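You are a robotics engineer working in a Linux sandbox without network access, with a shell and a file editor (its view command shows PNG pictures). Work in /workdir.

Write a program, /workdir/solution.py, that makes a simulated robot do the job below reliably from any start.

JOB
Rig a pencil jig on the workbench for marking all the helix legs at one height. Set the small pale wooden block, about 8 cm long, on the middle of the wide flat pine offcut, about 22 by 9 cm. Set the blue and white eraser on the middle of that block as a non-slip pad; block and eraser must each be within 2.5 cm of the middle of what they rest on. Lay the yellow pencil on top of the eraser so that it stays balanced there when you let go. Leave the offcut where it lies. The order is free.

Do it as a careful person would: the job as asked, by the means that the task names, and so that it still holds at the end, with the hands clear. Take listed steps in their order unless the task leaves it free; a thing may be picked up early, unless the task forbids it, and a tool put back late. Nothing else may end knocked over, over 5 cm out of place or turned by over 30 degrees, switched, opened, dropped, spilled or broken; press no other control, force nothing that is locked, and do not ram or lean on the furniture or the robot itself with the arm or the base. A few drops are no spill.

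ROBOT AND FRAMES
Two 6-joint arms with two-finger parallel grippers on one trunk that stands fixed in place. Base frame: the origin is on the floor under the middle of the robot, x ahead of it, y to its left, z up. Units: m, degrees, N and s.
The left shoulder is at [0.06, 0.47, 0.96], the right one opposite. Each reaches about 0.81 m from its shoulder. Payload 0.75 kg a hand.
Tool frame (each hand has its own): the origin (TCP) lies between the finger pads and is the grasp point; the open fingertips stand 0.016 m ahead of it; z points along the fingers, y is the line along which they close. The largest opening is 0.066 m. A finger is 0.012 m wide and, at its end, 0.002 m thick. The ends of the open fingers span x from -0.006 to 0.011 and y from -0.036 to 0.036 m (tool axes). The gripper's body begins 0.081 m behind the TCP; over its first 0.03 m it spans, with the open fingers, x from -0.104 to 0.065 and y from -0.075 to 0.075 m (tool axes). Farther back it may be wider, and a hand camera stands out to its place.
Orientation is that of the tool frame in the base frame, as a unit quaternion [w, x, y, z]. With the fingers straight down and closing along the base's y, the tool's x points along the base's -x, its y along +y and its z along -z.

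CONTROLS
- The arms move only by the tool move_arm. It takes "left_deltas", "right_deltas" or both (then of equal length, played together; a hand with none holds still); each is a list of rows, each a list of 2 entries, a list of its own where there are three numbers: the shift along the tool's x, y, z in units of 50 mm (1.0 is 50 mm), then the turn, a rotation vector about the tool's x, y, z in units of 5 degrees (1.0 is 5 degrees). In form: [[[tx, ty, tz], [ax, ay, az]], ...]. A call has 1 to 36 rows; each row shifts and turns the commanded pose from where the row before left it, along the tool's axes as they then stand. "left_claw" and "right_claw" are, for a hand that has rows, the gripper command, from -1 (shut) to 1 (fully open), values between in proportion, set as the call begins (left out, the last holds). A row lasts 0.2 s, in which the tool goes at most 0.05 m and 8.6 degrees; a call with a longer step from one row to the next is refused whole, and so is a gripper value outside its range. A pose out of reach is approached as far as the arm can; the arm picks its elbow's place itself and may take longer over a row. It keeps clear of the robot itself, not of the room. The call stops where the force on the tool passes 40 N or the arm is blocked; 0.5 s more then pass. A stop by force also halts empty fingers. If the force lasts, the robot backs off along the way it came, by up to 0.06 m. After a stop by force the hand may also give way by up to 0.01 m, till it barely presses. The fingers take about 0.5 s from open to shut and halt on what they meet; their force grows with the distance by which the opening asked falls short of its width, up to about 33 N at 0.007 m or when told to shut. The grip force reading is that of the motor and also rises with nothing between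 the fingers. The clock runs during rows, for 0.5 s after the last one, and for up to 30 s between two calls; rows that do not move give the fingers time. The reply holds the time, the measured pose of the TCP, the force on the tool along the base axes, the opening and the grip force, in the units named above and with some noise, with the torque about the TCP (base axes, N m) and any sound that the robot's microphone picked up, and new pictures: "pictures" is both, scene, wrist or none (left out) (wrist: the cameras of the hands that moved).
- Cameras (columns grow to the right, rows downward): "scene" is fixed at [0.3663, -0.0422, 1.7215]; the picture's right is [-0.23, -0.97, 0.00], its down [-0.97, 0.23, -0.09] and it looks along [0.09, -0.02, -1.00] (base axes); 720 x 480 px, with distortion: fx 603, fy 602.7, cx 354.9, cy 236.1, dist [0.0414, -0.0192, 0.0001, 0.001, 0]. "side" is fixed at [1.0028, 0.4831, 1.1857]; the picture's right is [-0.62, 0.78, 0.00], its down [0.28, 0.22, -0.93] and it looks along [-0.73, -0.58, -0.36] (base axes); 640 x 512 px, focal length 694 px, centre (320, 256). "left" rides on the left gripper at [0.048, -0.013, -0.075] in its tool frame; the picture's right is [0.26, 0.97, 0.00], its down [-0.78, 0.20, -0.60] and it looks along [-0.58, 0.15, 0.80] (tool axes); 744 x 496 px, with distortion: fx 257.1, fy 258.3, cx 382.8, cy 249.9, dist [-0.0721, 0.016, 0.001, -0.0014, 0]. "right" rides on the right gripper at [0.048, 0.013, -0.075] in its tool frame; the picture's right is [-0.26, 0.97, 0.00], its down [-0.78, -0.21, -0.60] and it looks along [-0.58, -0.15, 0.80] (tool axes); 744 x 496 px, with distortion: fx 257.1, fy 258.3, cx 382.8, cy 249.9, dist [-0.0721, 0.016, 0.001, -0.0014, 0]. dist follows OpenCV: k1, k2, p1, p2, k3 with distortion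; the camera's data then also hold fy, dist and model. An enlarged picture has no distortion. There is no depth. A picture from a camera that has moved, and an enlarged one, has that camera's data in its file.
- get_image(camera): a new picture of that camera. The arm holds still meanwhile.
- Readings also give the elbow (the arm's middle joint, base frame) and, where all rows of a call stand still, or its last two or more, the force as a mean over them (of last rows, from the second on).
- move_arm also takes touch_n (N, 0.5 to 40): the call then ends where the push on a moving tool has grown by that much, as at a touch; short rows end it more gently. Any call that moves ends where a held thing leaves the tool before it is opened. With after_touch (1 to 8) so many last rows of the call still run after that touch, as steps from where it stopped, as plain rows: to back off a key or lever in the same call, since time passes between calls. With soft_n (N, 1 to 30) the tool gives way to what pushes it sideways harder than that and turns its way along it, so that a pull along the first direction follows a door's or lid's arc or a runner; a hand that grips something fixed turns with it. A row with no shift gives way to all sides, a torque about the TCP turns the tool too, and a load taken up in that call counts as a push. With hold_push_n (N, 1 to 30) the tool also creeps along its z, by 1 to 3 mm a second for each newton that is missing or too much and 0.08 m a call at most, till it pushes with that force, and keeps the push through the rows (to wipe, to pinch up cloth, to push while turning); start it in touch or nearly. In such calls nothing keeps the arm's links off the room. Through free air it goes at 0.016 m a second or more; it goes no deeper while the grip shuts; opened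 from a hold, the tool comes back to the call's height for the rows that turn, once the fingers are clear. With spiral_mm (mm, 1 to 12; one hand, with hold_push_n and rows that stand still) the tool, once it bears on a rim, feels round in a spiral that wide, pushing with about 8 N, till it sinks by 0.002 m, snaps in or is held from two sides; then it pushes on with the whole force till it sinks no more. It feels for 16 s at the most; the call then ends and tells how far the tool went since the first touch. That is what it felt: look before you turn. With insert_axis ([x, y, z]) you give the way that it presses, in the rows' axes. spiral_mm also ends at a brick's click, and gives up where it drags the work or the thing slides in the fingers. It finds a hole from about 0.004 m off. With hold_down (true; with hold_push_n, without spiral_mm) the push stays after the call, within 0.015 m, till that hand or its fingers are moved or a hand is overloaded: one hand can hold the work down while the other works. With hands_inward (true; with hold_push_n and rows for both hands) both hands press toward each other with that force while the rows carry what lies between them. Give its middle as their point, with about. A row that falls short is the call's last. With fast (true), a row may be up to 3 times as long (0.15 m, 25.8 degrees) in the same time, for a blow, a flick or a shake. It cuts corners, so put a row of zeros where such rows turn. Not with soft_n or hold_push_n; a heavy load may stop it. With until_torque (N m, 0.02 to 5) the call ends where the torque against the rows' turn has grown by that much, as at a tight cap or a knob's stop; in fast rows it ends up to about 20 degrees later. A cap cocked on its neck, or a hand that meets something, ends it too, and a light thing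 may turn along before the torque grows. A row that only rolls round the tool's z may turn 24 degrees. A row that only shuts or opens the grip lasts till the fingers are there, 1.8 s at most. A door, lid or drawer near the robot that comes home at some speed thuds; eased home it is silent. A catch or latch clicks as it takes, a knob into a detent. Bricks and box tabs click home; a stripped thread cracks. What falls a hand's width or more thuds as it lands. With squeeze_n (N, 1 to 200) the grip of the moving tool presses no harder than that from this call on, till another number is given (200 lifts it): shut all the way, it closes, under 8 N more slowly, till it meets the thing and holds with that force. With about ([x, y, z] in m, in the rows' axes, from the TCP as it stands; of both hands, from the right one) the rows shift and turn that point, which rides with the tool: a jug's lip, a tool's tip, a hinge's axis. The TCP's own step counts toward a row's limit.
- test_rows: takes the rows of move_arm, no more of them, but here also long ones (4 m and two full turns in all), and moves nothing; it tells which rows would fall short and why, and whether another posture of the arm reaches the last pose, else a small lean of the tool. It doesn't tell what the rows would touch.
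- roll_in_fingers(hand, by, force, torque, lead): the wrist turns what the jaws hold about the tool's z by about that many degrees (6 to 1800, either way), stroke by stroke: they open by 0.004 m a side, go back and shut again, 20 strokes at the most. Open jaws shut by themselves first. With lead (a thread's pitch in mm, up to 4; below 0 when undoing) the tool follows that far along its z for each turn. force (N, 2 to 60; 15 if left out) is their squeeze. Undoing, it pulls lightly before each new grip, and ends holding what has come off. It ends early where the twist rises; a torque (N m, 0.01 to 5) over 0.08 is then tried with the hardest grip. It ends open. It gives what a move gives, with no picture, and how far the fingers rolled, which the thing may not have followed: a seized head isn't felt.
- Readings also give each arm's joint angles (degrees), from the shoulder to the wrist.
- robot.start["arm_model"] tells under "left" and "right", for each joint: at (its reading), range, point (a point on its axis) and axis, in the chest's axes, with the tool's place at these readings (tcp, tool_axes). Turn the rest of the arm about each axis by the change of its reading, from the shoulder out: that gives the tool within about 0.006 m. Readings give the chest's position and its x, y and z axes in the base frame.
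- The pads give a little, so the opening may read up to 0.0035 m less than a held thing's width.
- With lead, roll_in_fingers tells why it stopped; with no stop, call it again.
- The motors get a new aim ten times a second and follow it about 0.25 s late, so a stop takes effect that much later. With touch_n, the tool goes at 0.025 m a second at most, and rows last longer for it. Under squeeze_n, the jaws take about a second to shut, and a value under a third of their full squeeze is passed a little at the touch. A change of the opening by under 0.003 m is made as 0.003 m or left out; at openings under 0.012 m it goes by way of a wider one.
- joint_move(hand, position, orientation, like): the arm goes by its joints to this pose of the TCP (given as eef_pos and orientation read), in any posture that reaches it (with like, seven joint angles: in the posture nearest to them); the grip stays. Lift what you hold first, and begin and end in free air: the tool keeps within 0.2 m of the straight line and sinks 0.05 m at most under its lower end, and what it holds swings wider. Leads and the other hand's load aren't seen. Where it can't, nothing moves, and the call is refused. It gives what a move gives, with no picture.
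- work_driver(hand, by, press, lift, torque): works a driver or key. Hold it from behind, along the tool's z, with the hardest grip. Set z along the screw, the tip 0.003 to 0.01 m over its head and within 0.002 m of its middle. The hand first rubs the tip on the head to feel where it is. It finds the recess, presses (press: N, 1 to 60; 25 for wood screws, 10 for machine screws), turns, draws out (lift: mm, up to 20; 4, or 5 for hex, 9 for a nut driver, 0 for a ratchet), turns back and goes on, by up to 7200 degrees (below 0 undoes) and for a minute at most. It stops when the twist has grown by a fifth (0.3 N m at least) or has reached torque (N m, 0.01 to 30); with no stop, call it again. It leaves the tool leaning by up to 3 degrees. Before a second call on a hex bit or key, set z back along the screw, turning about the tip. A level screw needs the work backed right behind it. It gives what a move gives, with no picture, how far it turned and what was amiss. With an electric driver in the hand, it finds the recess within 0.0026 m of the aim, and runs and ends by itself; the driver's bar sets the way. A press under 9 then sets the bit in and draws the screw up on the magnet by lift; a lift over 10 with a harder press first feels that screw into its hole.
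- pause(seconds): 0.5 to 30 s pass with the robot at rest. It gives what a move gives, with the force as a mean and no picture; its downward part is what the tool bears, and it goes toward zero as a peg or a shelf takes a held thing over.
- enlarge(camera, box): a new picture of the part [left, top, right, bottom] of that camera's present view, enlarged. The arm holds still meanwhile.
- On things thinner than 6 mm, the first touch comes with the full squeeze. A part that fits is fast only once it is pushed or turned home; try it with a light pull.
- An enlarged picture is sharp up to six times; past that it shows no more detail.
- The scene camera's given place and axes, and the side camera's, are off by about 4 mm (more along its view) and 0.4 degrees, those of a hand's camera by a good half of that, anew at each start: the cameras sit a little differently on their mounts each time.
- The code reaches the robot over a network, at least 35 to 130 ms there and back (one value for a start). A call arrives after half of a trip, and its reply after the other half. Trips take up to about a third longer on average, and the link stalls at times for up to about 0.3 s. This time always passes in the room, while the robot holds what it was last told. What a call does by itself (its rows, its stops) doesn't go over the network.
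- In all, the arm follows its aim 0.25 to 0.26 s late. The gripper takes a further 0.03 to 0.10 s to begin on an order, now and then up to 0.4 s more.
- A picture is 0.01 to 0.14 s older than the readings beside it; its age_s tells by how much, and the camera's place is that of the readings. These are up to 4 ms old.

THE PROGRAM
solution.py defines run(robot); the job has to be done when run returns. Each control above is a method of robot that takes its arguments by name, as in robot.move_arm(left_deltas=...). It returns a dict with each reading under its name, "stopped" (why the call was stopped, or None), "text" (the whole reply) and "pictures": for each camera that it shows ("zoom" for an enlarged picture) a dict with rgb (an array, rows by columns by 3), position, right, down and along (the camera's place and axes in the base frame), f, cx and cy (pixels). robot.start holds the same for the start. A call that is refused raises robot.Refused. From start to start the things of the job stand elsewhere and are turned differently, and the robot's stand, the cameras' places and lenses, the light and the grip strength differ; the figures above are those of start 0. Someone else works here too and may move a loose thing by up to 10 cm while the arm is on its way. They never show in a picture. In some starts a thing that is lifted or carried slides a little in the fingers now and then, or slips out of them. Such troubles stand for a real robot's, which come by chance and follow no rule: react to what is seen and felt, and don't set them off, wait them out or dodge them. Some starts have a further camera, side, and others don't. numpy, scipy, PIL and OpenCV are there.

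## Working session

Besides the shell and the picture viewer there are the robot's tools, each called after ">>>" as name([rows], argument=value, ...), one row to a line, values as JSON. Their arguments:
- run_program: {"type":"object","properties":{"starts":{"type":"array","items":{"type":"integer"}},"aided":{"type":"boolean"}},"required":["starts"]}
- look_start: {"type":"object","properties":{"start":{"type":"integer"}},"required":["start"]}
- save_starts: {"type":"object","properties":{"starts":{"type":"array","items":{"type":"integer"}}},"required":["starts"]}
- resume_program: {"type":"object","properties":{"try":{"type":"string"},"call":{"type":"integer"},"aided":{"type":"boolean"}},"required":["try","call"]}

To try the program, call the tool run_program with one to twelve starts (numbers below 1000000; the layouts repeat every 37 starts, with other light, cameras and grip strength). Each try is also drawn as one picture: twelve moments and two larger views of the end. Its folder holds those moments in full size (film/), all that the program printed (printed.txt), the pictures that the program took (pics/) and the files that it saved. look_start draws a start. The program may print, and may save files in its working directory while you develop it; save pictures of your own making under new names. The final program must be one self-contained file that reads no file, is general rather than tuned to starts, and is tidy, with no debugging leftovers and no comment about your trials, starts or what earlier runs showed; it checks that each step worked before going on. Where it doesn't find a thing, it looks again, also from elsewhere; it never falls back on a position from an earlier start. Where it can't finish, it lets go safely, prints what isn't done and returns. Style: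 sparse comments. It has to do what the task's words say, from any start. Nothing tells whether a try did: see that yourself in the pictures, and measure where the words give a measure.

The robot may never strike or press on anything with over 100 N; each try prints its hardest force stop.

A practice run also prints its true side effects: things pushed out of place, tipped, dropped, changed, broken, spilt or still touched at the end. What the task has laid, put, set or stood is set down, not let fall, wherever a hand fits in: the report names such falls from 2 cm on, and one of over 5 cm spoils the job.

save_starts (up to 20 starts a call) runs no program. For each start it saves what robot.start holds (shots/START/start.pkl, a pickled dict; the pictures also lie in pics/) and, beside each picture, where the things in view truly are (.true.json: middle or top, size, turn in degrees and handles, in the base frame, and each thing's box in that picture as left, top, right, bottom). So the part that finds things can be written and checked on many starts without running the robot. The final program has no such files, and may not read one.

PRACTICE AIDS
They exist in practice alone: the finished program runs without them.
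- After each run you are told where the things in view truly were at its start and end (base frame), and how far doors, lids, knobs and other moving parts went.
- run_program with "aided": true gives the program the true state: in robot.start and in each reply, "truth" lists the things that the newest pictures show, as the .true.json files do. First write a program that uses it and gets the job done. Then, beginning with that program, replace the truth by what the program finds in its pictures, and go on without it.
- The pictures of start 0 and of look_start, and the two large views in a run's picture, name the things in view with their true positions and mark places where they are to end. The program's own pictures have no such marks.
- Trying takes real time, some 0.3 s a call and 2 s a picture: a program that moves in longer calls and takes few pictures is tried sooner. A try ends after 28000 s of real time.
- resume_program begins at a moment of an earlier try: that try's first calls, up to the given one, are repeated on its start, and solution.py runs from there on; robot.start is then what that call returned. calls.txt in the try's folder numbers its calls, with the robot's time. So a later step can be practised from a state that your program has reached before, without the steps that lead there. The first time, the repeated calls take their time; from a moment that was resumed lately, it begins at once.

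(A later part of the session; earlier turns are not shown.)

View /workdir/dev/m0.png

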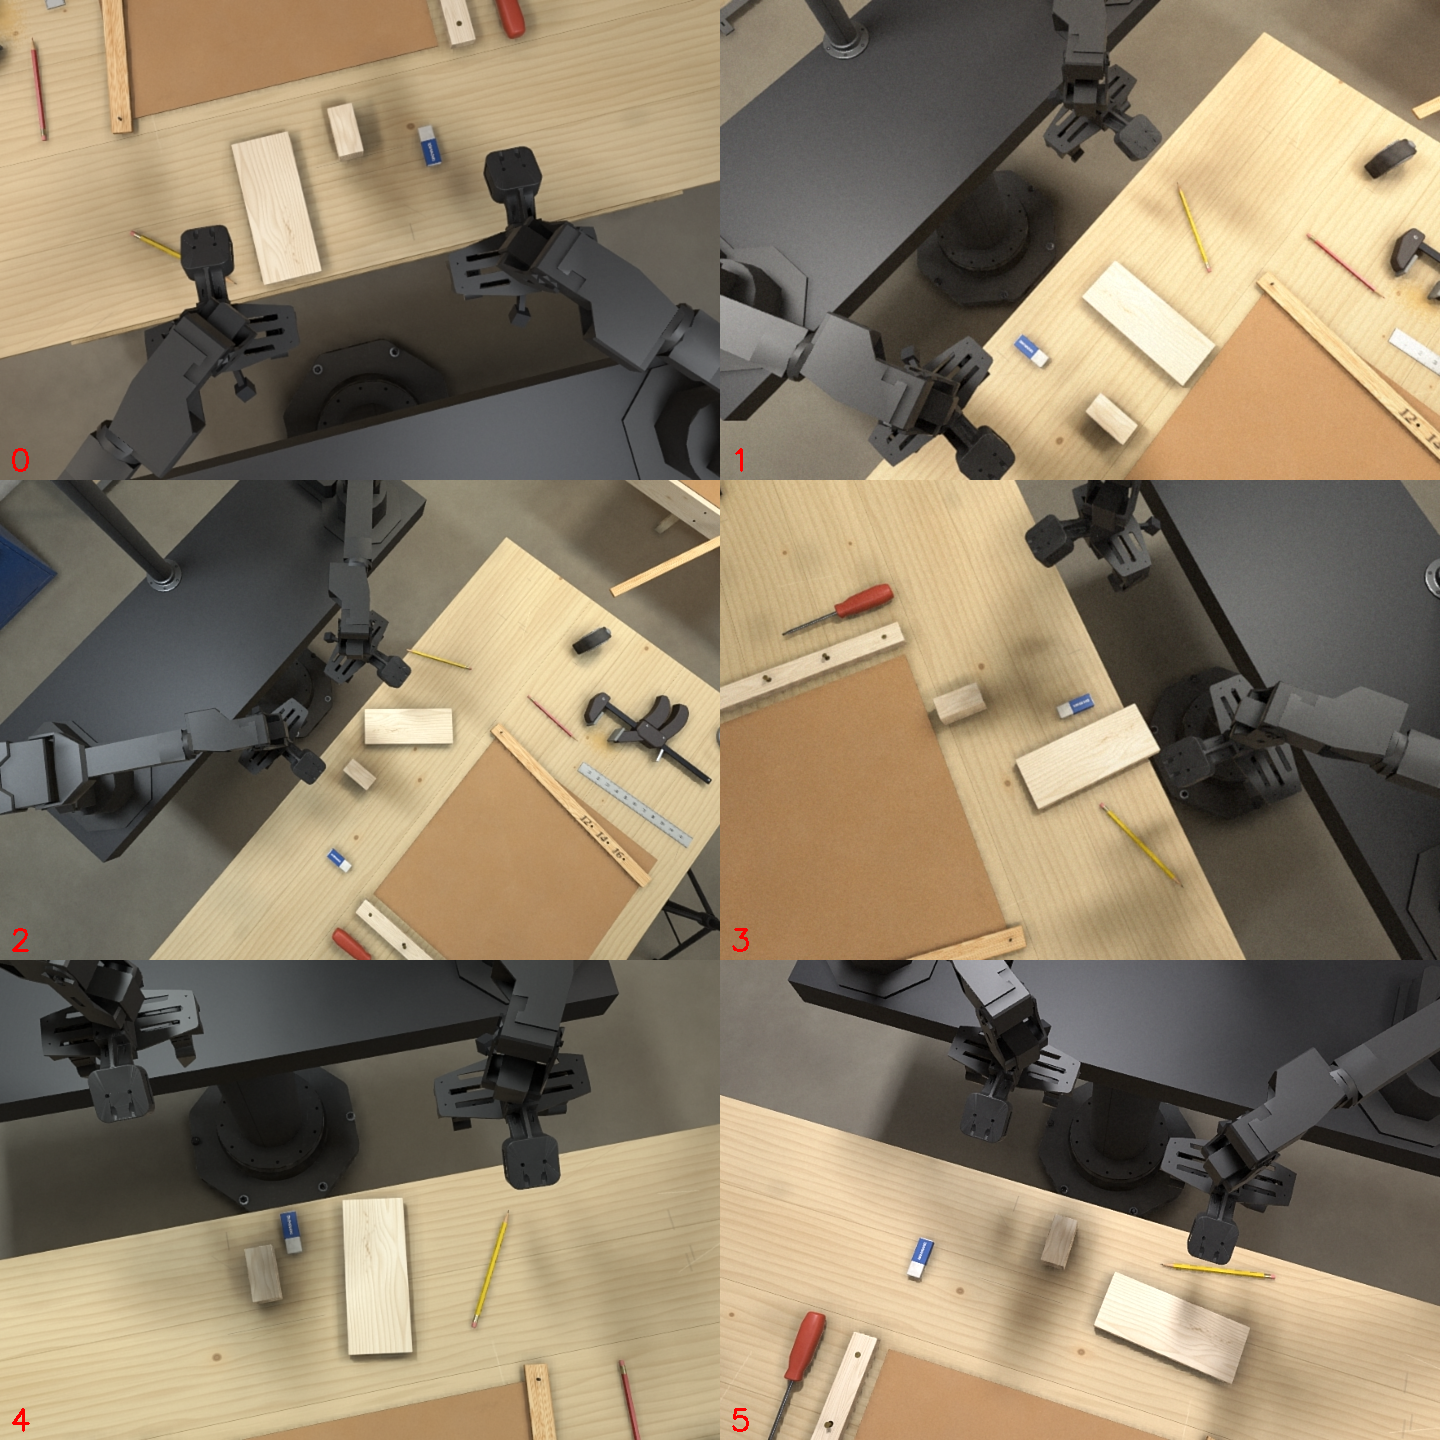

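View /workdir/dev/m6.png

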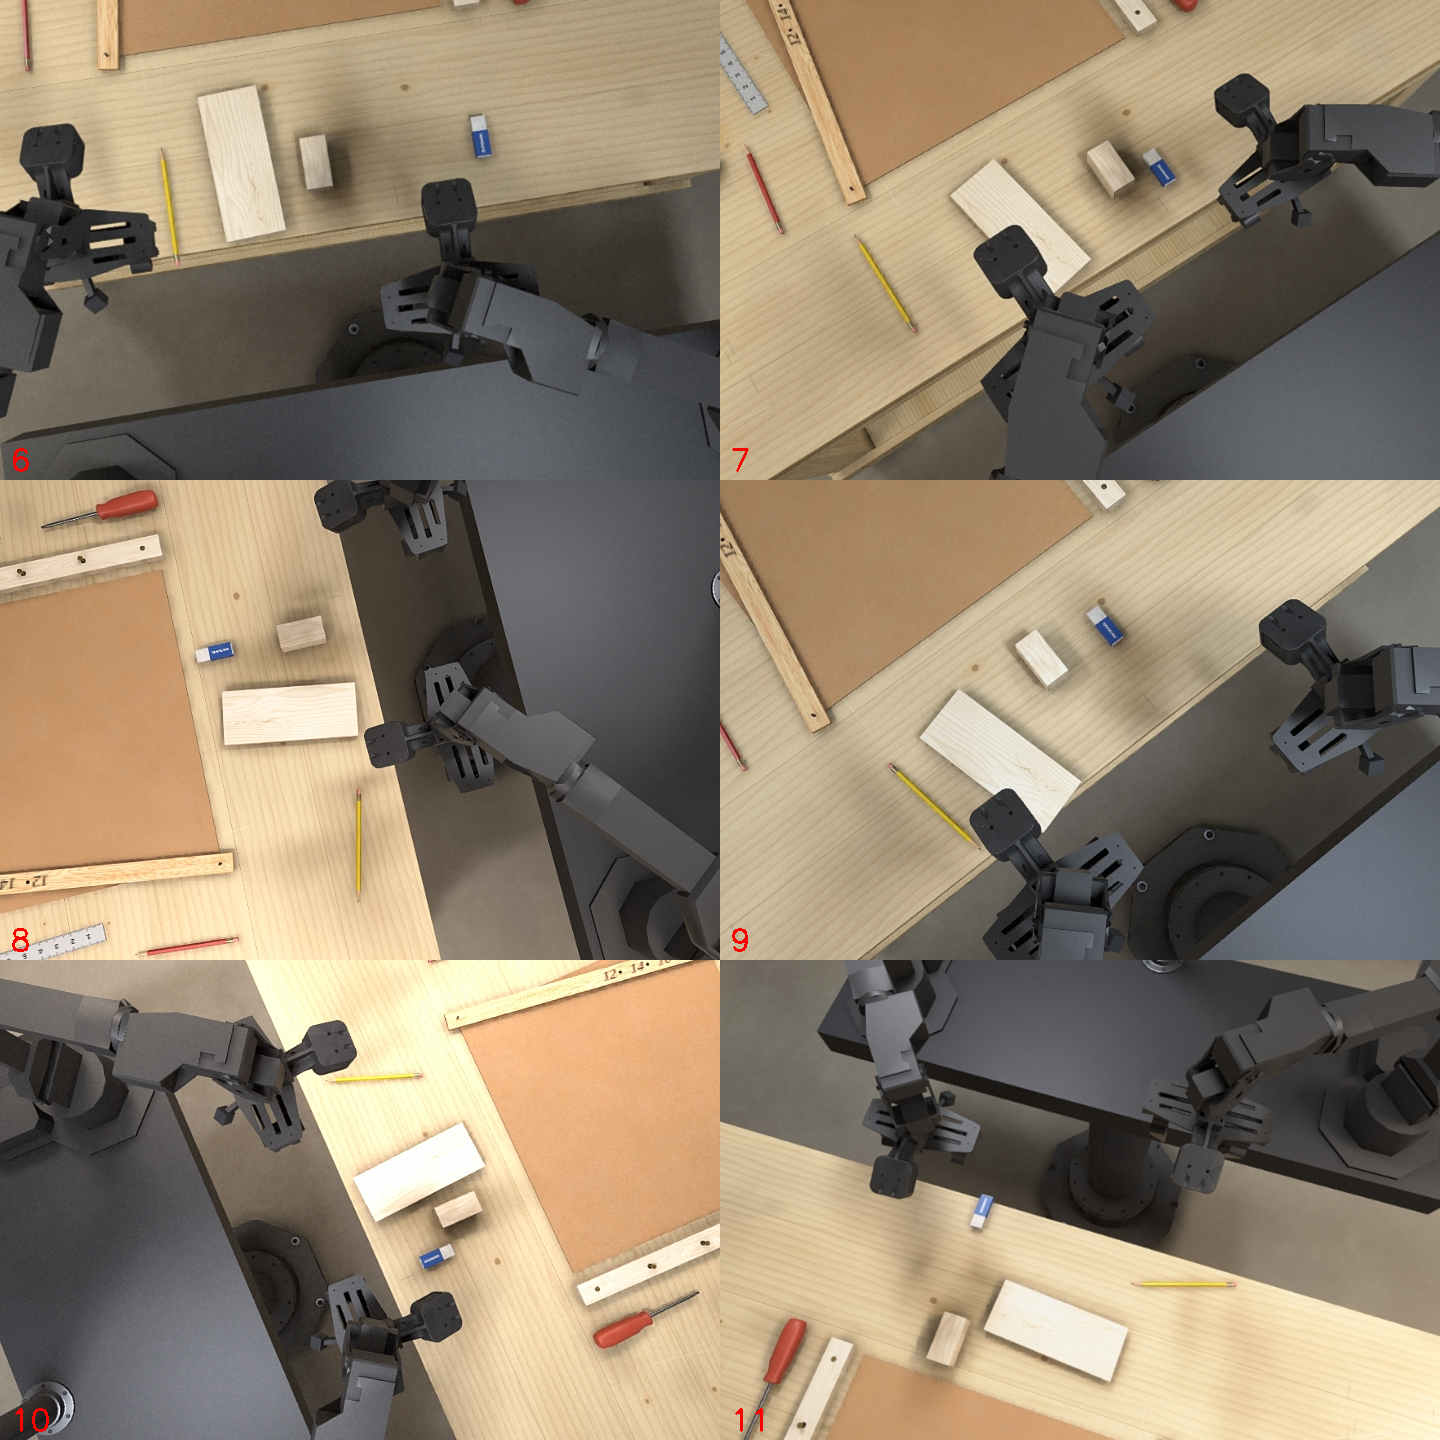

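View /workdir/dev/m12.png

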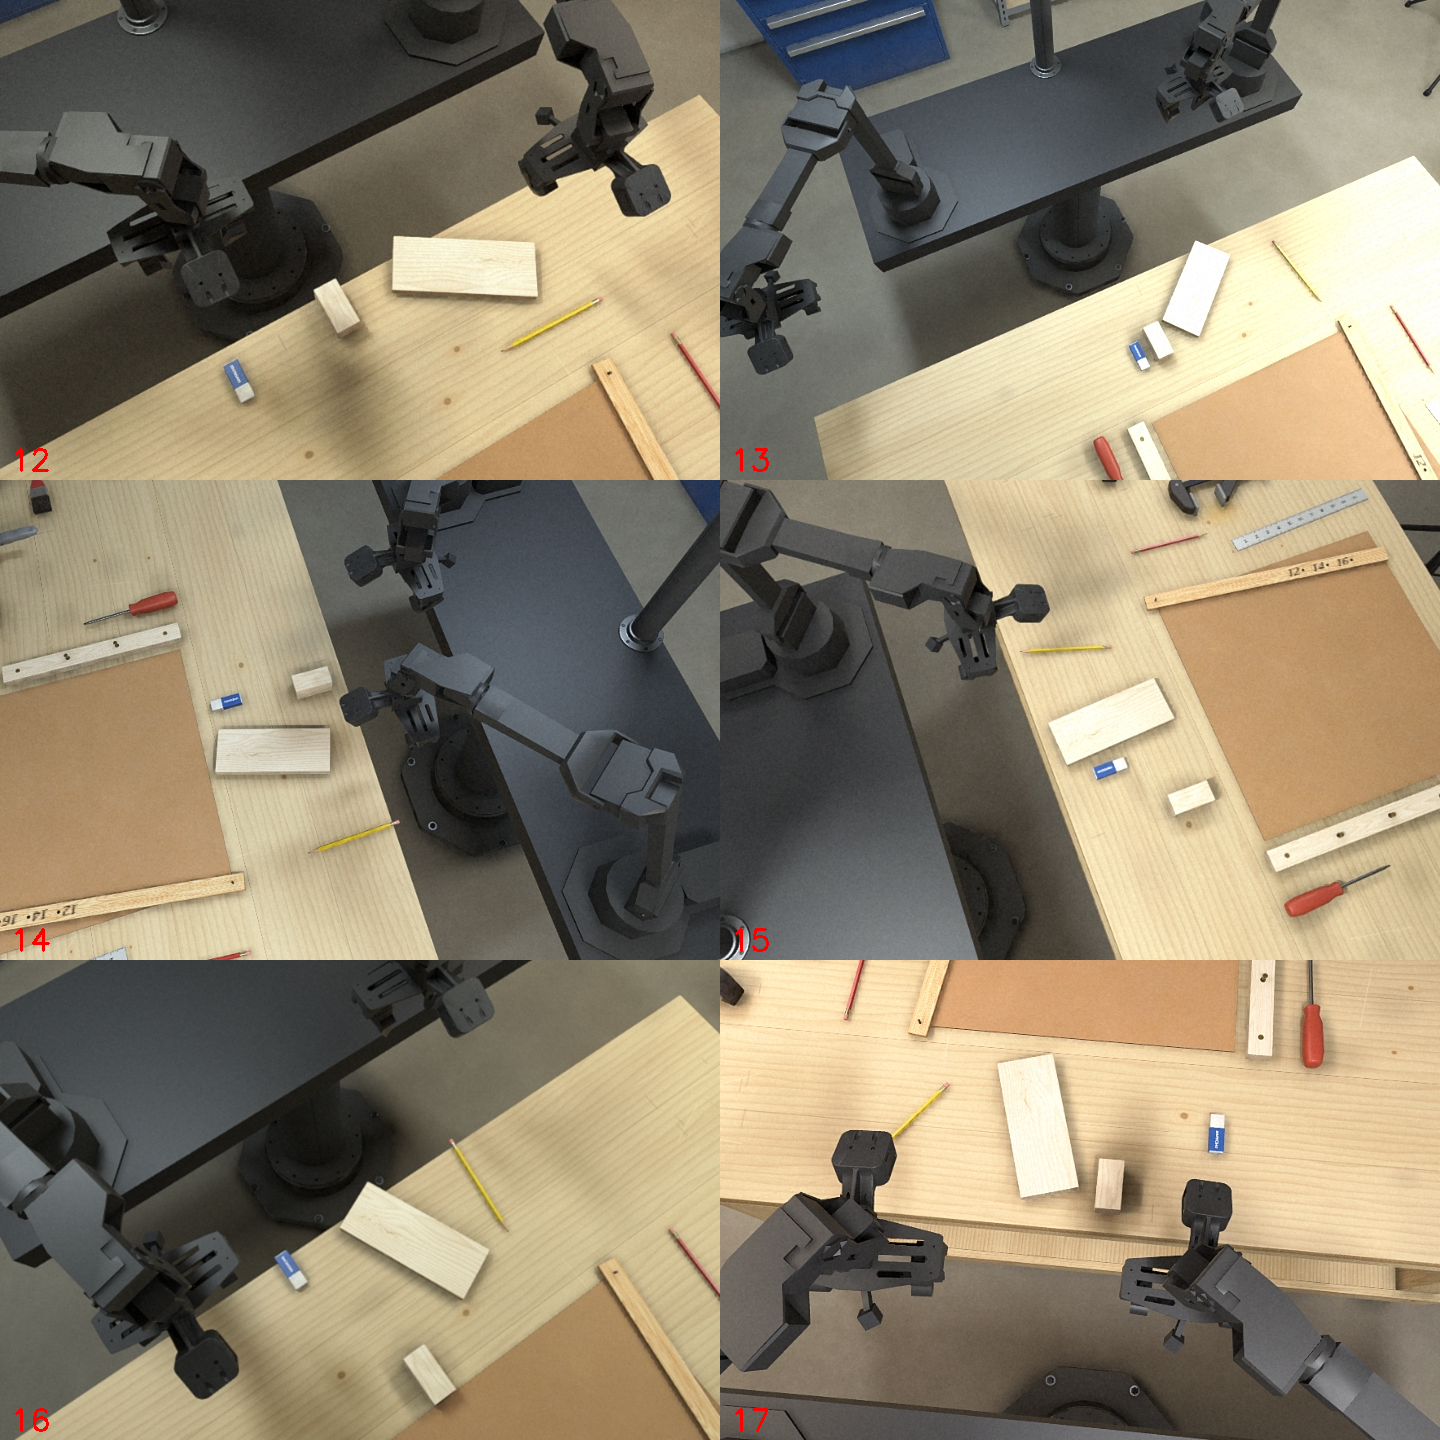

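View /workdir/dev/m30.png

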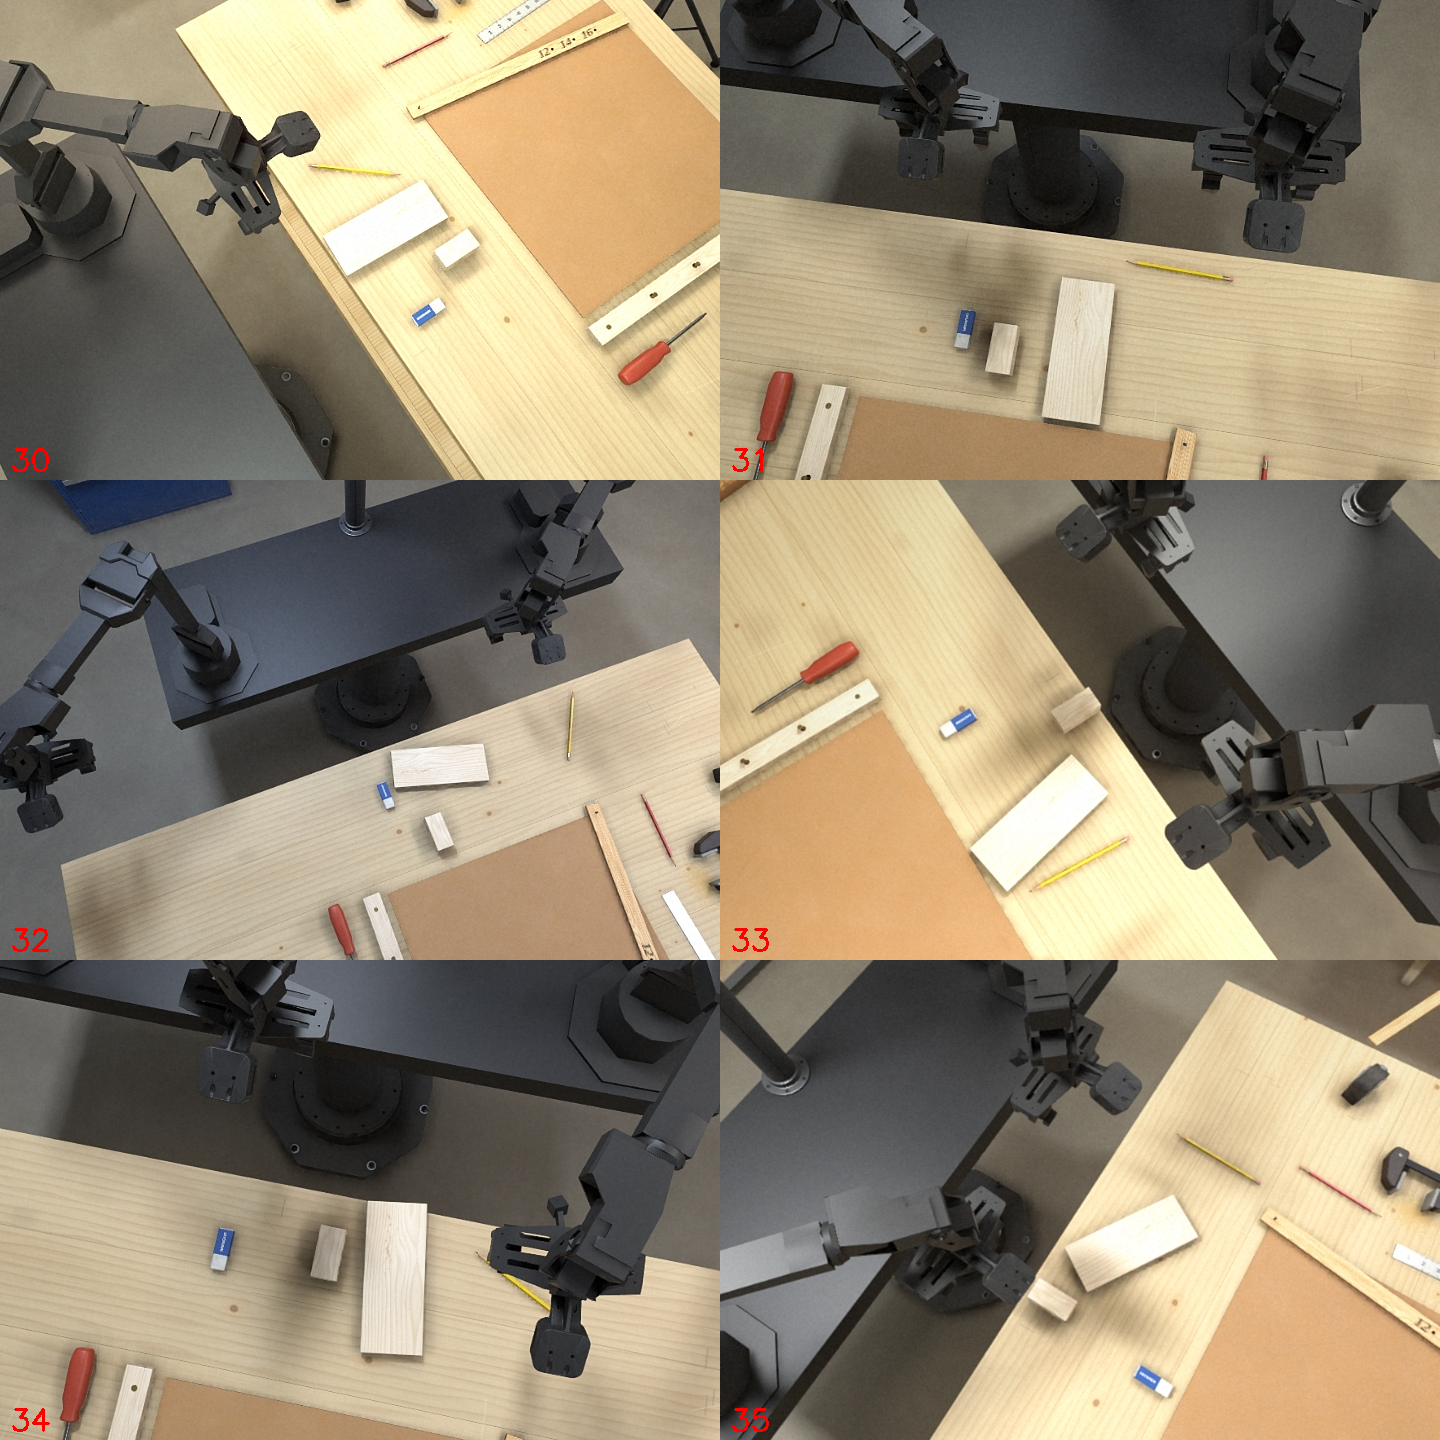

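```bash
cd /workdir; cat > dev/truth.py <<'E'
import json,glob,numpy as np
def pick(things):
    th={}
    for t in things:
        n={'pine offcut':'offcut','riser block':'block','eraser':'eraser','pencil':'pencil'}.get(t['name'])
        if n=='pencil' and t['size'][0]<0.17 and t['centre'][0]>0.75: continue
        if n: th[n]=t
    return th
def truth(s):
    th={}
    for f in glob.glob(f'/workdir/shots/{s}/pics/*.true.json'): th.update(pick(json.load(open(f))['things']))
    return th
E
cat > dev/reach.py <<'E'
from truth import *
for s in range(37):
    th=truth(s); o=f'{s:2d}'
    for n in ['offcut','block','eraser','pencil']:
        if n not in th: o+=' | none'; continue
        c=np.array(th[n]['centre'][:2])
        o+=f" | {n[:3]} L{np.linalg.norm(c-[.06,.47]):.2f} R{np.linalg.norm(c-[.06,-.47]):.2f}"
    print(o)
E
cd dev; python3 reach.py
```

```text
 0 | off L0.63 R0.69 | blo L0.78 R0.67 | era L0.84 R0.56 | pen L0.50 R0.79
 1 | off L0.74 R0.67 | blo L0.89 R0.63 | era L0.80 R0.48 | pen L0.58 R0.78
 2 | off L0.59 R0.74 | blo L0.70 R0.60 | era L0.90 R0.58 | pen L0.45 R0.87
 3 | off L0.62 R0.66 | blo L0.85 R0.68 | era L0.67 R0.59 | pen L0.50 R0.78
 4 | off L0.57 R0.78 | blo L0.65 R0.64 | era L0.57 R0.64 | pen L0.51 R0.93
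 5 | off L0.57 R0.82 | blo L0.64 R0.62 | era L0.85 R0.57 | pen L0.45 R0.81
 6 | off L0.52 R0.83 | blo L0.57 R0.73 | era L0.75 R0.55 | pen L0.44 R0.90
 7 | off L0.56 R0.78 | blo L0.67 R0.65 | era L0.70 R0.58 | pen L0.51 R0.97
 8 | off L0.66 R0.70 | blo L0.72 R0.58 | era L0.82 R0.70 | pen L0.47 R0.85
 9 | off L0.57 R0.80 | blo L0.71 R0.76 | era L0.77 R0.68 | pen L0.53 R0.90
10 | off L0.59 R0.75 | blo L0.67 R0.71 | era L0.67 R0.62 | pen L0.50 R0.90
11 | off L0.69 R0.72 | blo L0.85 R0.68 | era L0.74 R0.47 | pen L0.47 R0.78
12 | off L0.47 R0.83 | blo L0.57 R0.64 | era L0.72 R0.52 | pen L0.57 R0.96
13 | off L0.62 R0.72 | blo L0.78 R0.68 | era L0.82 R0.66 | pen L0.56 R0.95
14 | off L0.69 R0.71 | blo L0.70 R0.55 | era L0.83 R0.68 | pen L0.49 R0.81
15 | off L0.58 R0.77 | blo L0.76 R0.69 | era L0.61 R0.68 | pen L0.48 R0.90
16 | off L0.70 R0.58 | blo L0.89 R0.67 | era L0.82 R0.42 | pen L0.59 R0.68
17 | off L0.64 R0.81 | blo L0.64 R0.67 | era L0.83 R0.65 | pen L0.55 R0.97
18 | off L0.72 R0.65 | blo L0.87 R0.65 | era L0.91 R0.62 | pen L0.54 R0.77
19 | off L0.70 R0.63 | blo L0.87 R0.66 | era L0.94 R0.54 | pen L0.56 R0.73
20 | off L0.62 R0.80 | blo L0.64 R0.59 | era L0.80 R0.61 | pen L0.51 R0.89
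21 | off L0.66 R0.69 | blo L0.80 R0.54 | era L0.89 R0.69 | pen L0.66 R0.92
22 | off L0.69 R0.76 | blo L0.76 R0.69 | era L0.89 R0.59 | pen L0.61 R0.87
23 | off L0.56 R0.79 | blo L0.64 R0.64 | era L0.72 R0.70 | pen L0.46 R0.91
24 | off L0.60 R0.69 | blo L0.78 R0.70 | era L0.88 R0.48 | pen L0.55 R0.83
25 | off L0.60 R0.65 | blo L0.73 R0.70 | era L0.71 R0.49 | pen L0.59 R0.89
26 | off L0.69 R0.73 | blo L0.70 R0.57 | era L0.90 R0.68 | pen L0.58 R0.90
27 | off L0.70 R0.64 | blo L0.89 R0.62 | era L0.83 R0.49 | pen L0.52 R0.77
28 | off L0.61 R0.79 | blo L0.65 R0.69 | era L0.87 R0.68 | pen L0.53 R0.94
29 | off L0.70 R0.69 | blo L0.80 R0.57 | era L0.86 R0.71 | pen L0.65 R0.85
30 | off L0.57 R0.74 | blo L0.70 R0.72 | era L0.67 R0.60 | pen L0.52 R0.86
31 | off L0.61 R0.83 | blo L0.70 R0.76 | era L0.72 R0.69 | pen L0.41 R0.87
32 | off L0.67 R0.60 | blo L0.81 R0.67 | era L0.80 R0.53 | pen L0.48 R0.88
33 | off L0.62 R0.81 | blo L0.58 R0.62 | era L0.77 R0.68 | pen L0.56 R0.87
34 | off L0.53 R0.79 | blo L0.58 R0.70 | era L0.71 R0.60 | pen L0.44 R0.94
35 | off L0.61 R0.70 | blo L0.68 R0.54 | era L0.84 R0.70 | pen L0.54 R0.92
36 | off L0.56 R0.80 | blo L0.69 R0.74 | era L0.83 R0.62 | pen L0.41 R0.89
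```

```bash
cd /workdir; cat > solution.py <<'E'
import numpy as np, pickle
from scipy.spatial.transform import Rotation as Rot
LOG=[]
def quat(q): return Rot.from_quat([q[1],q[2],q[3],q[0]]).as_matrix()
def tool(yaw,tilt):
    return Rot.from_euler('z',yaw,degrees=True).as_matrix()@Rot.from_euler('y',-tilt,degrees=True).as_matrix()@np.diag([-1.,1,-1])
class Arm:
    def __init__(s,robot,side):
        s.r=robot;s.side=side;s.last=robot.start
        s.p,s.R=s.pose()
    def pose(s): return np.array(s.last[s.side+'_eef_pos']),quat(s.last[s.side+'_orientation'])
    def go(s,p,R,step=0.03,still=1,tag='',**kw):
        p=np.array(p,float)
        rv=Rot.from_matrix(s.R.T@R).as_rotvec()
        n=int(max(1,np.ceil(np.linalg.norm(p-s.p)/step),np.ceil(np.degrees(np.linalg.norm(rv))/7)))
        rows=[];Rc=s.R
        for i in range(n):
            rows.append([list(Rc.T@(p-s.p)/n/0.05),list(np.degrees(rv)/n/5)])
            Rc=Rc@Rot.from_rotvec(rv/n).as_matrix()
        rows+=[[[0,0,0],[0,0,0]]]*still
        s.last=s.r.move_arm(**{s.side+'_deltas':rows},**kw)
        s.p,s.R=p,R
        m,Rm=s.pose()
        LOG.append(dict(tag=tag,side=s.side,cmd=(p,R),reply=s.last))
        print(tag,s.side,'t',s.last['time'],'cmd',p.round(4),'err mm',((m-p)*1000).round(1),'rot',np.degrees(Rot.from_matrix(Rm@R.T).as_rotvec()).round(1),'F',s.last[s.side+'_wrist_force'],'w',s.last[s.side+'_grip_width'],s.last['stopped'])
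        return s.last
def run(robot):
    L=Arm(robot,'left');R=Arm(robot,'right')
    for i in range(2): L.go(L.p,L.R,tag='zero')
    print(L.last['text'])
    R.go([0.33,-0.5,1.05],tool(0,0),tag='park')
    L.go([0.33,0.5,1.05],tool(0,0),tag='park',pictures='scene')
    z=robot.enlarge(camera='scene',box=[290,80,410,180]); LOG.append(dict(tag='zoom',reply=z)); print(z['text'])
    for pos,yaw,tilt in [([.45,.15,.97],-40,0),([.45,.1,.92],-40,10),([.52,.04,.92],-40,25),([.52,.04,.88],-40,25),([.52,.04,.88],0,25),([.52,.04,.88],-70,25),([.55,0,.9],-40,45),([.58,-.04,.9],-44,50),([.45,.25,.9],-40,25)]:
        L.go(pos,tool(yaw,tilt),tag='look',pictures='wrist')
    for d in [[0,0,0],[0,0,.002],[0,0,.002],[0,0,.002],[0,0,.002],[0,0,-.002],[0,0,-.002],[0,0,-.002],[0,0,-.002],[0,0,-.002],[0,0,-.002],[0,.002,0],[0,.002,0],[0,.002,0],[0,.002,0],[0,-.002,0],[0,-.002,0],[0,-.002,0],[0,-.002,0]]:
        L.go(L.p+d,L.R,tag='small')
    L.go([.47,.3,.86],tool(-30,25),tag='pre',pictures='wrist',left_claw=0.0)
    for i in range(14):
        L.go(L.p+[0,0,-.004],L.R,tag='down',still=2)
        if L.last['stopped']: break
    L.go(L.p,L.R,tag='down',pictures='wrist')
    L.go([.47,.3,.86],tool(-30,25),tag='up')
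    L.go([.47,.3,.79],tool(-30,25),tag='touch',step=0.003,still=0,touch_n=4)
    print(L.last['text'])
    L.go(L.p,L.R,tag='zero')
    L.go(L.p+[0,0,.05],L.R,tag='up')
    pickle.dump(LOG,open('log.pkl','wb'))
E
```

```text
(no output)
```

>>> run_program(starts=[0], aided=true)

```text
start 0: the program ran to its end; ended at 70 s after 53 calls; force stops 0; side effects: none; picture: runs/003_start0/film.png
truly, at the start (base frame, m): riser block middle [0.606, -0.089, 0.819], turned 0.0 degrees; pine offcut middle [0.52, 0.04, 0.809], turned 0.0 degrees; eraser middle [0.558, -0.21, 0.806], turned 0.0 degrees; pencil middle [0.48, 0.195, 0.803], turned -130.0 degrees; first batten screw middle [0.73, -0.3, 0.817], turned to -0.0 degrees (shut 0.0, open 1800.0)
truly, at the end (base frame, m): riser block middle [0.606, -0.089, 0.819], turned 0.0 degrees; pine offcut middle [0.52, 0.04, 0.809], turned 0.0 degrees; eraser middle [0.558, -0.21, 0.806], turned 0.0 degrees; pencil middle [0.48, 0.195, 0.803], turned -130.0 degrees; pencil middle [0.79, 0.355, 0.803], turned -5.0 degrees; tape measure middle [0.74, 0.57, 0.833], turned 70.0 degrees
truly, parts that move: first batten screw turns from 0 (shut) to 1800 (open) degrees: -0 at the start, -0 to -0 on the way, -0 at the end
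7 cmd [0.47  0.3   0.828] err mm [ 2.1 -2.3  6.7] rot [-0.9 -0.6 -0.1] F [3.8, -1.9, 7.7] w 0.033 None
down left t 57.9 cmd [0.47  0.3   0.824] err mm [ 1.5 -2.3  6.4] rot [-0.9 -0.6 -0.1] F [4.0, -0.9, 6.5] w 0.033 None
down left t 59.1 cmd [0.47 0.3  0.82] err mm [ 1.7 -2.4  6.4] rot [-0.7 -0.5 -0. ] F [1.9, -0.7, 6.0] w 0.033 None
down left t 60.3 cmd [0.47  0.3   0.816] err mm [ 2.2 -2.5  6.8] rot [-0.9 -0.5  0. ] F [2.9, -0.5, 6.3] w 0.033 None
down left t 61.5 cmd [0.47  0.3   0.812] err mm [ 2.7 -2.3 10.3] rot [-1.  -0.8  0.1] F [0.6, 0.3, 15.7] w 0.0326 None
down left t 62.6 cmd [0.47  0.3   0.808] err mm [ 3.2 -2.4 14.2] rot [-1.2 -1.   0.2] F [-5.0, 3.5, 20.3] w 0.0326 None
down left t 63.8 cmd [0.47  0.3   0.804] err mm [ 3.9 -2.2 17.9] rot [-1.4 -1.2  0.4] F [-9.1, 5.8, 29.1] w 0.0326 None
down left t 64.8 cmd [0.47  0.3   0.804] err mm [ 3.9 -2.1 17.8] rot [-1.4 -1.2  0.4] F [-10.5, 5.3, 28.3] w 0.0326 None
up left t 66.0 cmd [0.47 0.3  0.86] err mm [ -5.9  -0.4 -12.8] rot [ 0.   1.8 -0.1] F [-2.3, 0.3, -10.6] w 0.033 None
touch left t 67.7 cmd [0.47 0.3  0.79] err mm [ 0.  -2.6 59.9] rot [-0.6  0.  -0.3] F [1.0, 0.2, -0.8] w 0.033 stopped in row 6 (left hand): the force on the tool changed by as much as was asked; the commanded pose now lies on the row's line, as far along as the tool got
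time: 67.7
left_eef_pos: [0.47, 0.2974, 0.8499]
left_orientation: [0.21, 0.254, 0.942, -0.062]
left_wrist_force: [1.0, 0.2, -0.8]
left_ft_torque: [-0.09, -0.21, 0.07]
left_grip_width: 0.033
left_grasp_force: 0.0
left_joint angles: [20.8, 15.8, 0.0, 116.5, 11.6, 23.2, -19.0]
left_elbow: [0.1901, 0.4211, 1.233]
right_eef_pos: [0.3295, -0.4974, 1.0486]
right_orientation: [0.0, 0.0, 1.0, 0.008]
right_wrist_force: [2.2, 0.1, 1.3]
right_ft_torque: [0.0, 0.28, -0.04]
right_grip_width: 0.0659
right_grasp_force: 0.1
right_joint angles: [-6.5, -16.5, 0.0, 109.6, 0.9, 87.1, -6.5]
right_elbow: [0.0319, -0.467, 1.265]
left joints allow a turn about the tool's z of: [150.0, -190.0]
chest position: [0.0001, 0.0001, 0.9601]
chest axes: [[1.0, 0.0, 0.0], [0.0, 1.0, 0.0], [0.0, 0.0, 1.0]]
stopped in row 6 (left hand): the force on the tool changed by as much as was asked; the commanded pose now lies on the row's line, as far along as the tool got
zero left t 68.7 cmd [0.47 0.3  0.79] err mm [ 0.  -2.1 59.8] rot [-0.6  0.2 -0.2] F [-0.4, -0.9, -1.6] w 0.033 None
up left t 69.9 cmd [0.47 0.3  0.84] err mm [-4.7  0.6 46.4] rot [-0.   1.9 -0.3] F [-1.3, -0.4, -11.0] w 0.033 None
```

```bash
cd /workdir; ls runs/003_start0 runs/003_start0/pics | head -60; cut -c1-170 runs/003_start0/printed.txt | grep -v '^right_\|^left_\|^chest' | head -52
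```

```text
runs/003_start0:
calls.txt
film
film.png
log.pkl
pics
printed.txt
solution.py

runs/003_start0/pics:
000_left.json
000_left.png
000_right.json
000_right.png
000_scene.json
000_scene.png
000_side.json
000_side.png
004_scene.json
004_scene.png
005_zoom.json
005_zoom.png
006_left.json
006_left.png
007_left.json
007_left.png
008_left.json
008_left.png
010_left.json
010_left.png
011_left.json
011_left.png
012_left.json
012_left.png
014_left.json
014_left.png
015_left.json
015_left.png
016_left.json
016_left.png
040_left.json
040_left.png
058_left.json
058_left.png
zero left t 1.0 cmd [0.3426 0.0892 1.0086] err mm [ 0.   0.  -0.1] rot [0. 0. 0.] F [4.3, -7.0, 3.8] w 0.0659 None
zero left t 2.0 cmd [0.3426 0.0892 1.0086] err mm [ 0.   0.  -0.2] rot [0. 0. 0.] F [5.0, -6.4, 3.8] w 0.0659 None
time: 2.0
left joints allow a turn about the tool's z of: [220.0, -120.0]
park right t 4.8 cmd [ 0.33 -0.5   1.05] err mm [ 2.2  2.5 -3.4] rot [0.8 0.3 0. ] F [11.6, -0.3, 3.7] w 0.0659 None
park left t 8.4 cmd [0.33 0.5  1.05] err mm [ 0.9 -1.  -7.1] rot [-1.1  1.1  0. ] F [2.8, -0.3, -5.1] w 0.0659 None
4.84 times; it has an f, cx and cy of its own
look left t 11.9 cmd [0.45 0.15 0.97] err mm [-0.6  2.3  2.8] rot [-0.5 -0.1  0.4] F [-18.5, 16.3, -6.9] w 0.0659 None
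look left t 13.3 cmd [0.45 0.1  0.92] err mm [ 1.8 -0.6  6.7] rot [-0.6 -0.3 -0.1] F [5.7, -4.8, 6.1] w 0.0659 None
look left t 14.9 cmd [0.52 0.04 0.92] err mm [-2.8  1.4  3.6] rot [ 0.1  0.1 -0.2] F [-20.0, 19.9, -3.1] w 0.0659 None
look left t 16.1 cmd [0.52 0.04 0.88] err mm [ 1.1 -1.5  9.6] rot [-0.5 -0.4 -0.2] F [5.2, -4.8, 6.5] w 0.0659 None
look left t 18.1 cmd [0.52 0.04 0.88] err mm [-0.1  0.7  2.9] rot [-0.   0.2 -0.4] F [-21.0, 26.0, -3.3] w 0.0659 None
look left t 20.9 cmd [0.52 0.04 0.88] err mm [-1.7 -0.6  3. ] rot [-0.2 -0.1 -0. ] F [-24.4, 18.3, -2.0] w 0.0659 None
look left t 22.9 cmd [0.55 0.   0.9 ] err mm [ -0.8   1.7 -17.7] rot [ 0.9  1.6 -0.1] F [15.6, -15.8, -2.4] w 0.0659 None
look left t 24.1 cmd [ 0.58 -0.04  0.9 ] err mm [ 0.1 -0.1  1.1] rot [-0.   0.1  0. ] F [-24.7, 23.7, -0.4] w 0.0659 None
look left t 27.1 cmd [0.45 0.25 0.9 ] err mm [-0.6 -2.8 -8.5] rot [-0.2  1.   0.1] F [11.3, -6.1, -3.8] w 0.0659 None
small left t 28.1 cmd [0.45 0.25 0.9 ] err mm [-0.8 -2.6 -8.5] rot [-0.1  1.1 -0.1] F [10.2, -5.7, -5.2] w 0.0659 None
small left t 29.1 cmd [0.45  0.25  0.902] err mm [ -1.8  -2.1 -10.2] rot [-0.1  1.3 -0.2] F [10.2, -5.3, -6.7] w 0.0659 None
small left t 30.1 cmd [0.45  0.25  0.904] err mm [ -2.5  -1.1 -10.8] rot [0.  1.4 0. ] F [8.6, -5.0, -7.0] w 0.0659 None
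small left t 31.0 cmd [0.45  0.25  0.906] err mm [ -3.2  -0.8 -11.4] rot [-0.   1.6 -0. ] F [6.5, -4.0, -8.1] w 0.0659 None
small left t 32.0 cmd [0.45  0.25  0.908] err mm [ -4.1  -0.3 -12.3] rot [ 0.2  1.7 -0.1] F [4.3, -3.1, -9.6] w 0.0659 None
small left t 33.0 cmd [0.45  0.25  0.906] err mm [ -3.8  -0.2 -10. ] rot [ 0.   1.7 -0.1] F [4.9, -3.8, -4.6] w 0.0659 None
small left t 34.0 cmd [0.45  0.25  0.904] err mm [-2.6 -0.7 -7.5] rot [-0.1  1.3 -0.2] F [5.6, -3.7, -2.3] w 0.0659 None
small left t 35.0 cmd [0.45  0.25  0.902] err mm [-1.2 -1.  -4.7] rot [-0.2  1.  -0. ] F [11.3, -6.5, -0.4] w 0.0659 None
small left t 36.0 cmd [0.45 0.25 0.9 ] err mm [-0.8 -1.  -2.6] rot [-0.4  0.7 -0. ] F [11.6, -5.1, 1.5] w 0.0659 None
small left t 37.0 cmd [0.45  0.25  0.898] err mm [-0.7 -1.  -1. ] rot [-0.4  0.5 -0. ] F [9.9, -6.0, 2.2] w 0.0659 None
small left t 38.0 cmd [0.45  0.25  0.896] err mm [-0.1 -1.3  0.8] rot [-0.6  0.4 -0.2] F [8.3, -5.2, 2.8] w 0.0659 None
small left t 39.0 cmd [0.45  0.252 0.896] err mm [ 0.1 -1.4 -0.3] rot [-0.6  0.4 -0.2] F [5.5, -3.5, 2.5] w 0.0659 None
small left t 39.9 cmd [0.45  0.254 0.896] err mm [ 0.6 -1.9 -0.3] rot [-0.6  0.4 -0.2] F [7.2, -4.4, 2.4] w 0.0659 None
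small left t 40.9 cmd [0.45  0.256 0.896] err mm [ 0.3 -2.2 -1.4] rot [-0.5  0.5 -0.2] F [8.0, -4.4, 1.9] w 0.0659 None
small left t 41.9 cmd [0.45  0.258 0.896] err mm [ 0.  -2.5 -2.3] rot [-0.4  0.6 -0. ] F [9.7, -5.1, 1.1] w 0.0659 None
small left t 42.9 cmd [0.45  0.256 0.896] err mm [-0.1 -0.4 -2.4] rot [-0.4  0.6 -0. ] F [8.5, -3.9, 0.9] w 0.0659 None
small left t 43.9 cmd [0.45  0.254 0.896] err mm [-0.4  1.4 -2.5] rot [-0.5  0.7  0. ] F [2.6, 0.3, -0.1] w 0.0659 None
small left t 44.9 cmd [0.45  0.252 0.896] err mm [-2.   0.9 -2.7] rot [-0.5  0.7  0. ] F [0.3, 1.6, 1.0] w 0.0659 None
small left t 45.8 cmd [0.45  0.25  0.896] err mm [-2.7  1.2 -2.6] rot [-0.4  0.7 -0. ] F [-5.8, 4.1, 0.4] w 0.0659 None
pre left t 47.2 cmd [0.47 0.3  0.86] err mm [ 1.4 -3.1  6. ] rot [-0.8 -0.5 -0.3] F [3.3, -0.9, 6.7] w 0.033 None
down left t 48.4 cmd [0.47  0.3   0.856] err mm [ 1.8 -2.9  5.4] rot [-0.9 -0.6 -0.1] F [3.7, -1.8, 7.3] w 0.033 None
down left t 49.6 cmd [0.47  0.3   0.852] err mm [ 1.5 -2.7  6. ] rot [-0.9 -0.6 -0.1] F [3.0, -2.0, 6.3] w 0.033 None
down left t 50.8 cmd [0.47  0.3   0.848] err mm [ 1.9 -2.5  5.6] rot [-0.9 -0.6 -0.1] F [3.8, -2.4, 6.5] w 0.033 None
down left t 52.0 cmd [0.47  0.3   0.844] err mm [ 1.8 -2.6  5.6] rot [-0.8 -0.5 -0.2] F [2.9, -1.3, 7.3] w 0.033 None
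down left t 53.2 cmd [0.47 0.3  0.84] err mm [ 2.3 -2.4  6. ] rot [-0.9 -0.6  0. ] F [2.1, -1.2, 6.5] w 0.033 None
down left t 54.4 cmd [0.47  0.3   0.836] err mm [ 1.8 -2.4  6.6] rot [-0.9 -0.6  0.1] F [4.1, -1.7, 6.8] w 0.033 None
down left t 55.5 cmd [0.47  0.3   0.832] err mm [ 2.3 -2.6  6.5] rot [-0.8 -0.6  0.1] F [3.5, -1.2, 6.6] w 0.033 None
down left t 56.7 cmd [0.47  0.3   0.828] err mm [ 2.1 -2.3  6.7] rot [-0.9 -0.6 -0.1] F [3.8, -1.9, 7.7] w 0.033 None
down left t 57.9 cmd [0.47  0.3   0.824] err mm [ 1.5 -2.3  6.4] rot [-0.9 -0.6 -0.1] F [4.0, -0.9, 6.5] w 0.033 None
down left t 59.1 cmd [0.47 0.3  0.82] err mm [ 1.7 -2.4  6.4] rot [-0.7 -0.5 -0. ] F [1.9, -0.7, 6.0] w 0.033 None
down left t 60.3 cmd [0.47  0.3   0.816] err mm [ 2.2 -2.5  6.8] rot [-0.9 -0.5  0. ] F [2.9, -0.5, 6.3] w 0.033 None
down left t 61.5 cmd [0.47  0.3   0.812] err mm [ 2.7 -2.3 10.3] rot [-1.  -0.8  0.1] F [0.6, 0.3, 15.7] w 0.0326 None
down left t 62.6 cmd [0.47  0.3   0.808] err mm [ 3.2 -2.4 14.2] rot [-1.2 -1.   0.2] F [-5.0, 3.5, 20.3] w 0.0326 None
down left t 63.8 cmd [0.47  0.3   0.804] err mm [ 3.9 -2.2 17.9] rot [-1.4 -1.2  0.4] F [-9.1, 5.8, 29.1] w 0.0326 None
down left t 64.8 cmd [0.47  0.3   0.804] err mm [ 3.9 -2.1 17.8] rot [-1.4 -1.2  0.4] F [-10.5, 5.3, 28.3] w 0.0326 None
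up left t 66.0 cmd [0.47 0.3  0.86] err mm [ -5.9  -0.4 -12.8] rot [ 0.   1.8 -0.1] F [-2.3, 0.3, -10.6] w 0.033 None
```

```bash
cd /workdir; cat > dev/viz.py <<'E'
import numpy as np,cv2,pickle,sys
sys.path.insert(0,'/workdir/dev')
from truth import *
def proj(p,X):
    R=np.array([p['right'],p['down'],p['along']]);c=(np.asarray(X)-p['position'])@R.T
    x=c[:,0]/c[:,2];y=c[:,1]/c[:,2]
    if 'dist' in p and p['dist'] is not None:
        k1,k2,p1,p2,k3=p['dist'];r=x*x+y*y;g=1+k1*r+k2*r*r+k3*r**3
        x,y=x*g+2*p1*x*y+p2*(r+2*x*x),y*g+p1*(r+2*y*y)+2*p2*x*y
    return np.c_[p['f']*x+p['cx'],p.get('fy',p['f'])*y+p['cy']],c[:,2]
def drawbox(im,p,t,col=(0,255,0)):
    a=np.radians(t['yaw']);R=np.array([[np.cos(a),-np.sin(a),0],[np.sin(a),np.cos(a),0],[0,0,1]])
    V=np.array([[i,j,k] for i in(-.5,.5) for j in(-.5,.5) for k in(-.5,.5)])*t['size']@R.T+t['centre']
    for i in range(8):
        for b in(1,2,4):
            if not i&b:
                uv,z=proj(p,np.linspace(V[i],V[i|b],10))
                if z.min()>0.01 and abs(uv).max()<3000: cv2.polylines(im,[(uv*16).astype(np.int32)],False,col,1,cv2.LINE_AA,4)
def grid(ims,n,scale=1):
    h=max(i.shape[0] for i in ims);w=max(i.shape[1] for i in ims)
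    ims=[cv2.copyMakeBorder(i,0,h-i.shape[0],0,w-i.shape[1],0) for i in ims]
    while len(ims)%n: ims.append(np.zeros_like(ims[0]))
    g=np.vstack([np.hstack(ims[k:k+n]) for k in range(0,len(ims),n)])
    return cv2.resize(g,None,fx=scale,fy=scale,interpolation=cv2.INTER_AREA) if scale!=1 else g
E
cat > dev/a1.py <<'E'
from viz import *
L=pickle.load(open('/workdir/runs/003_start0/log.pkl','rb'));th=truth(0);ims=[]
for e in L:
    for c,p in e['reply'].get('pictures',{}).items():
        im=p['rgb'][:,:,::-1].copy()
        for t in th.values(): drawbox(im,p,t)
        if c=='zoom': print({k:v for k,v in p.items() if k!='rgb'},im.shape)
        ims.append(im)
cv2.imwrite('/workdir/dev/o.png',grid([ims[i] for i in (1,2,3,5,6,8,9,12)],2))
print(L[-5]['reply'].keys())
E
cd dev; python3 a1.py
```

```text
{'position': array([ 0.3663, -0.0422,  1.7215]), 'right': array([-0.2328, -0.9725,  0.    ]), 'down': array([-0.9684,  0.2319, -0.0914]), 'along': array([ 0.0889, -0.0213, -0.9958]), 'f': 2917.3, 'cx': 383.7, 'cy': 753.4, 'age_s': 0.028} (482, 720, 3)
dict_keys(['stopped', 'text', 'time', 'left_eef_pos', 'left_orientation', 'left_wrist_force', 'left_mean force', 'left_ft_torque', 'left_grip_width', 'left_grasp_force', 'left_joint angles', 'left_elbow', 'right_eef_pos', 'right_orientation', 'right_wrist_force', 'right_mean force', 'right_ft_torque', 'right_grip_width', 'right_grasp_force', 'right_joint angles', 'right_elbow', "left joints allow a turn about the tool's z of", 'chest position', 'chest axes', 'truth', 'pictures'])
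```

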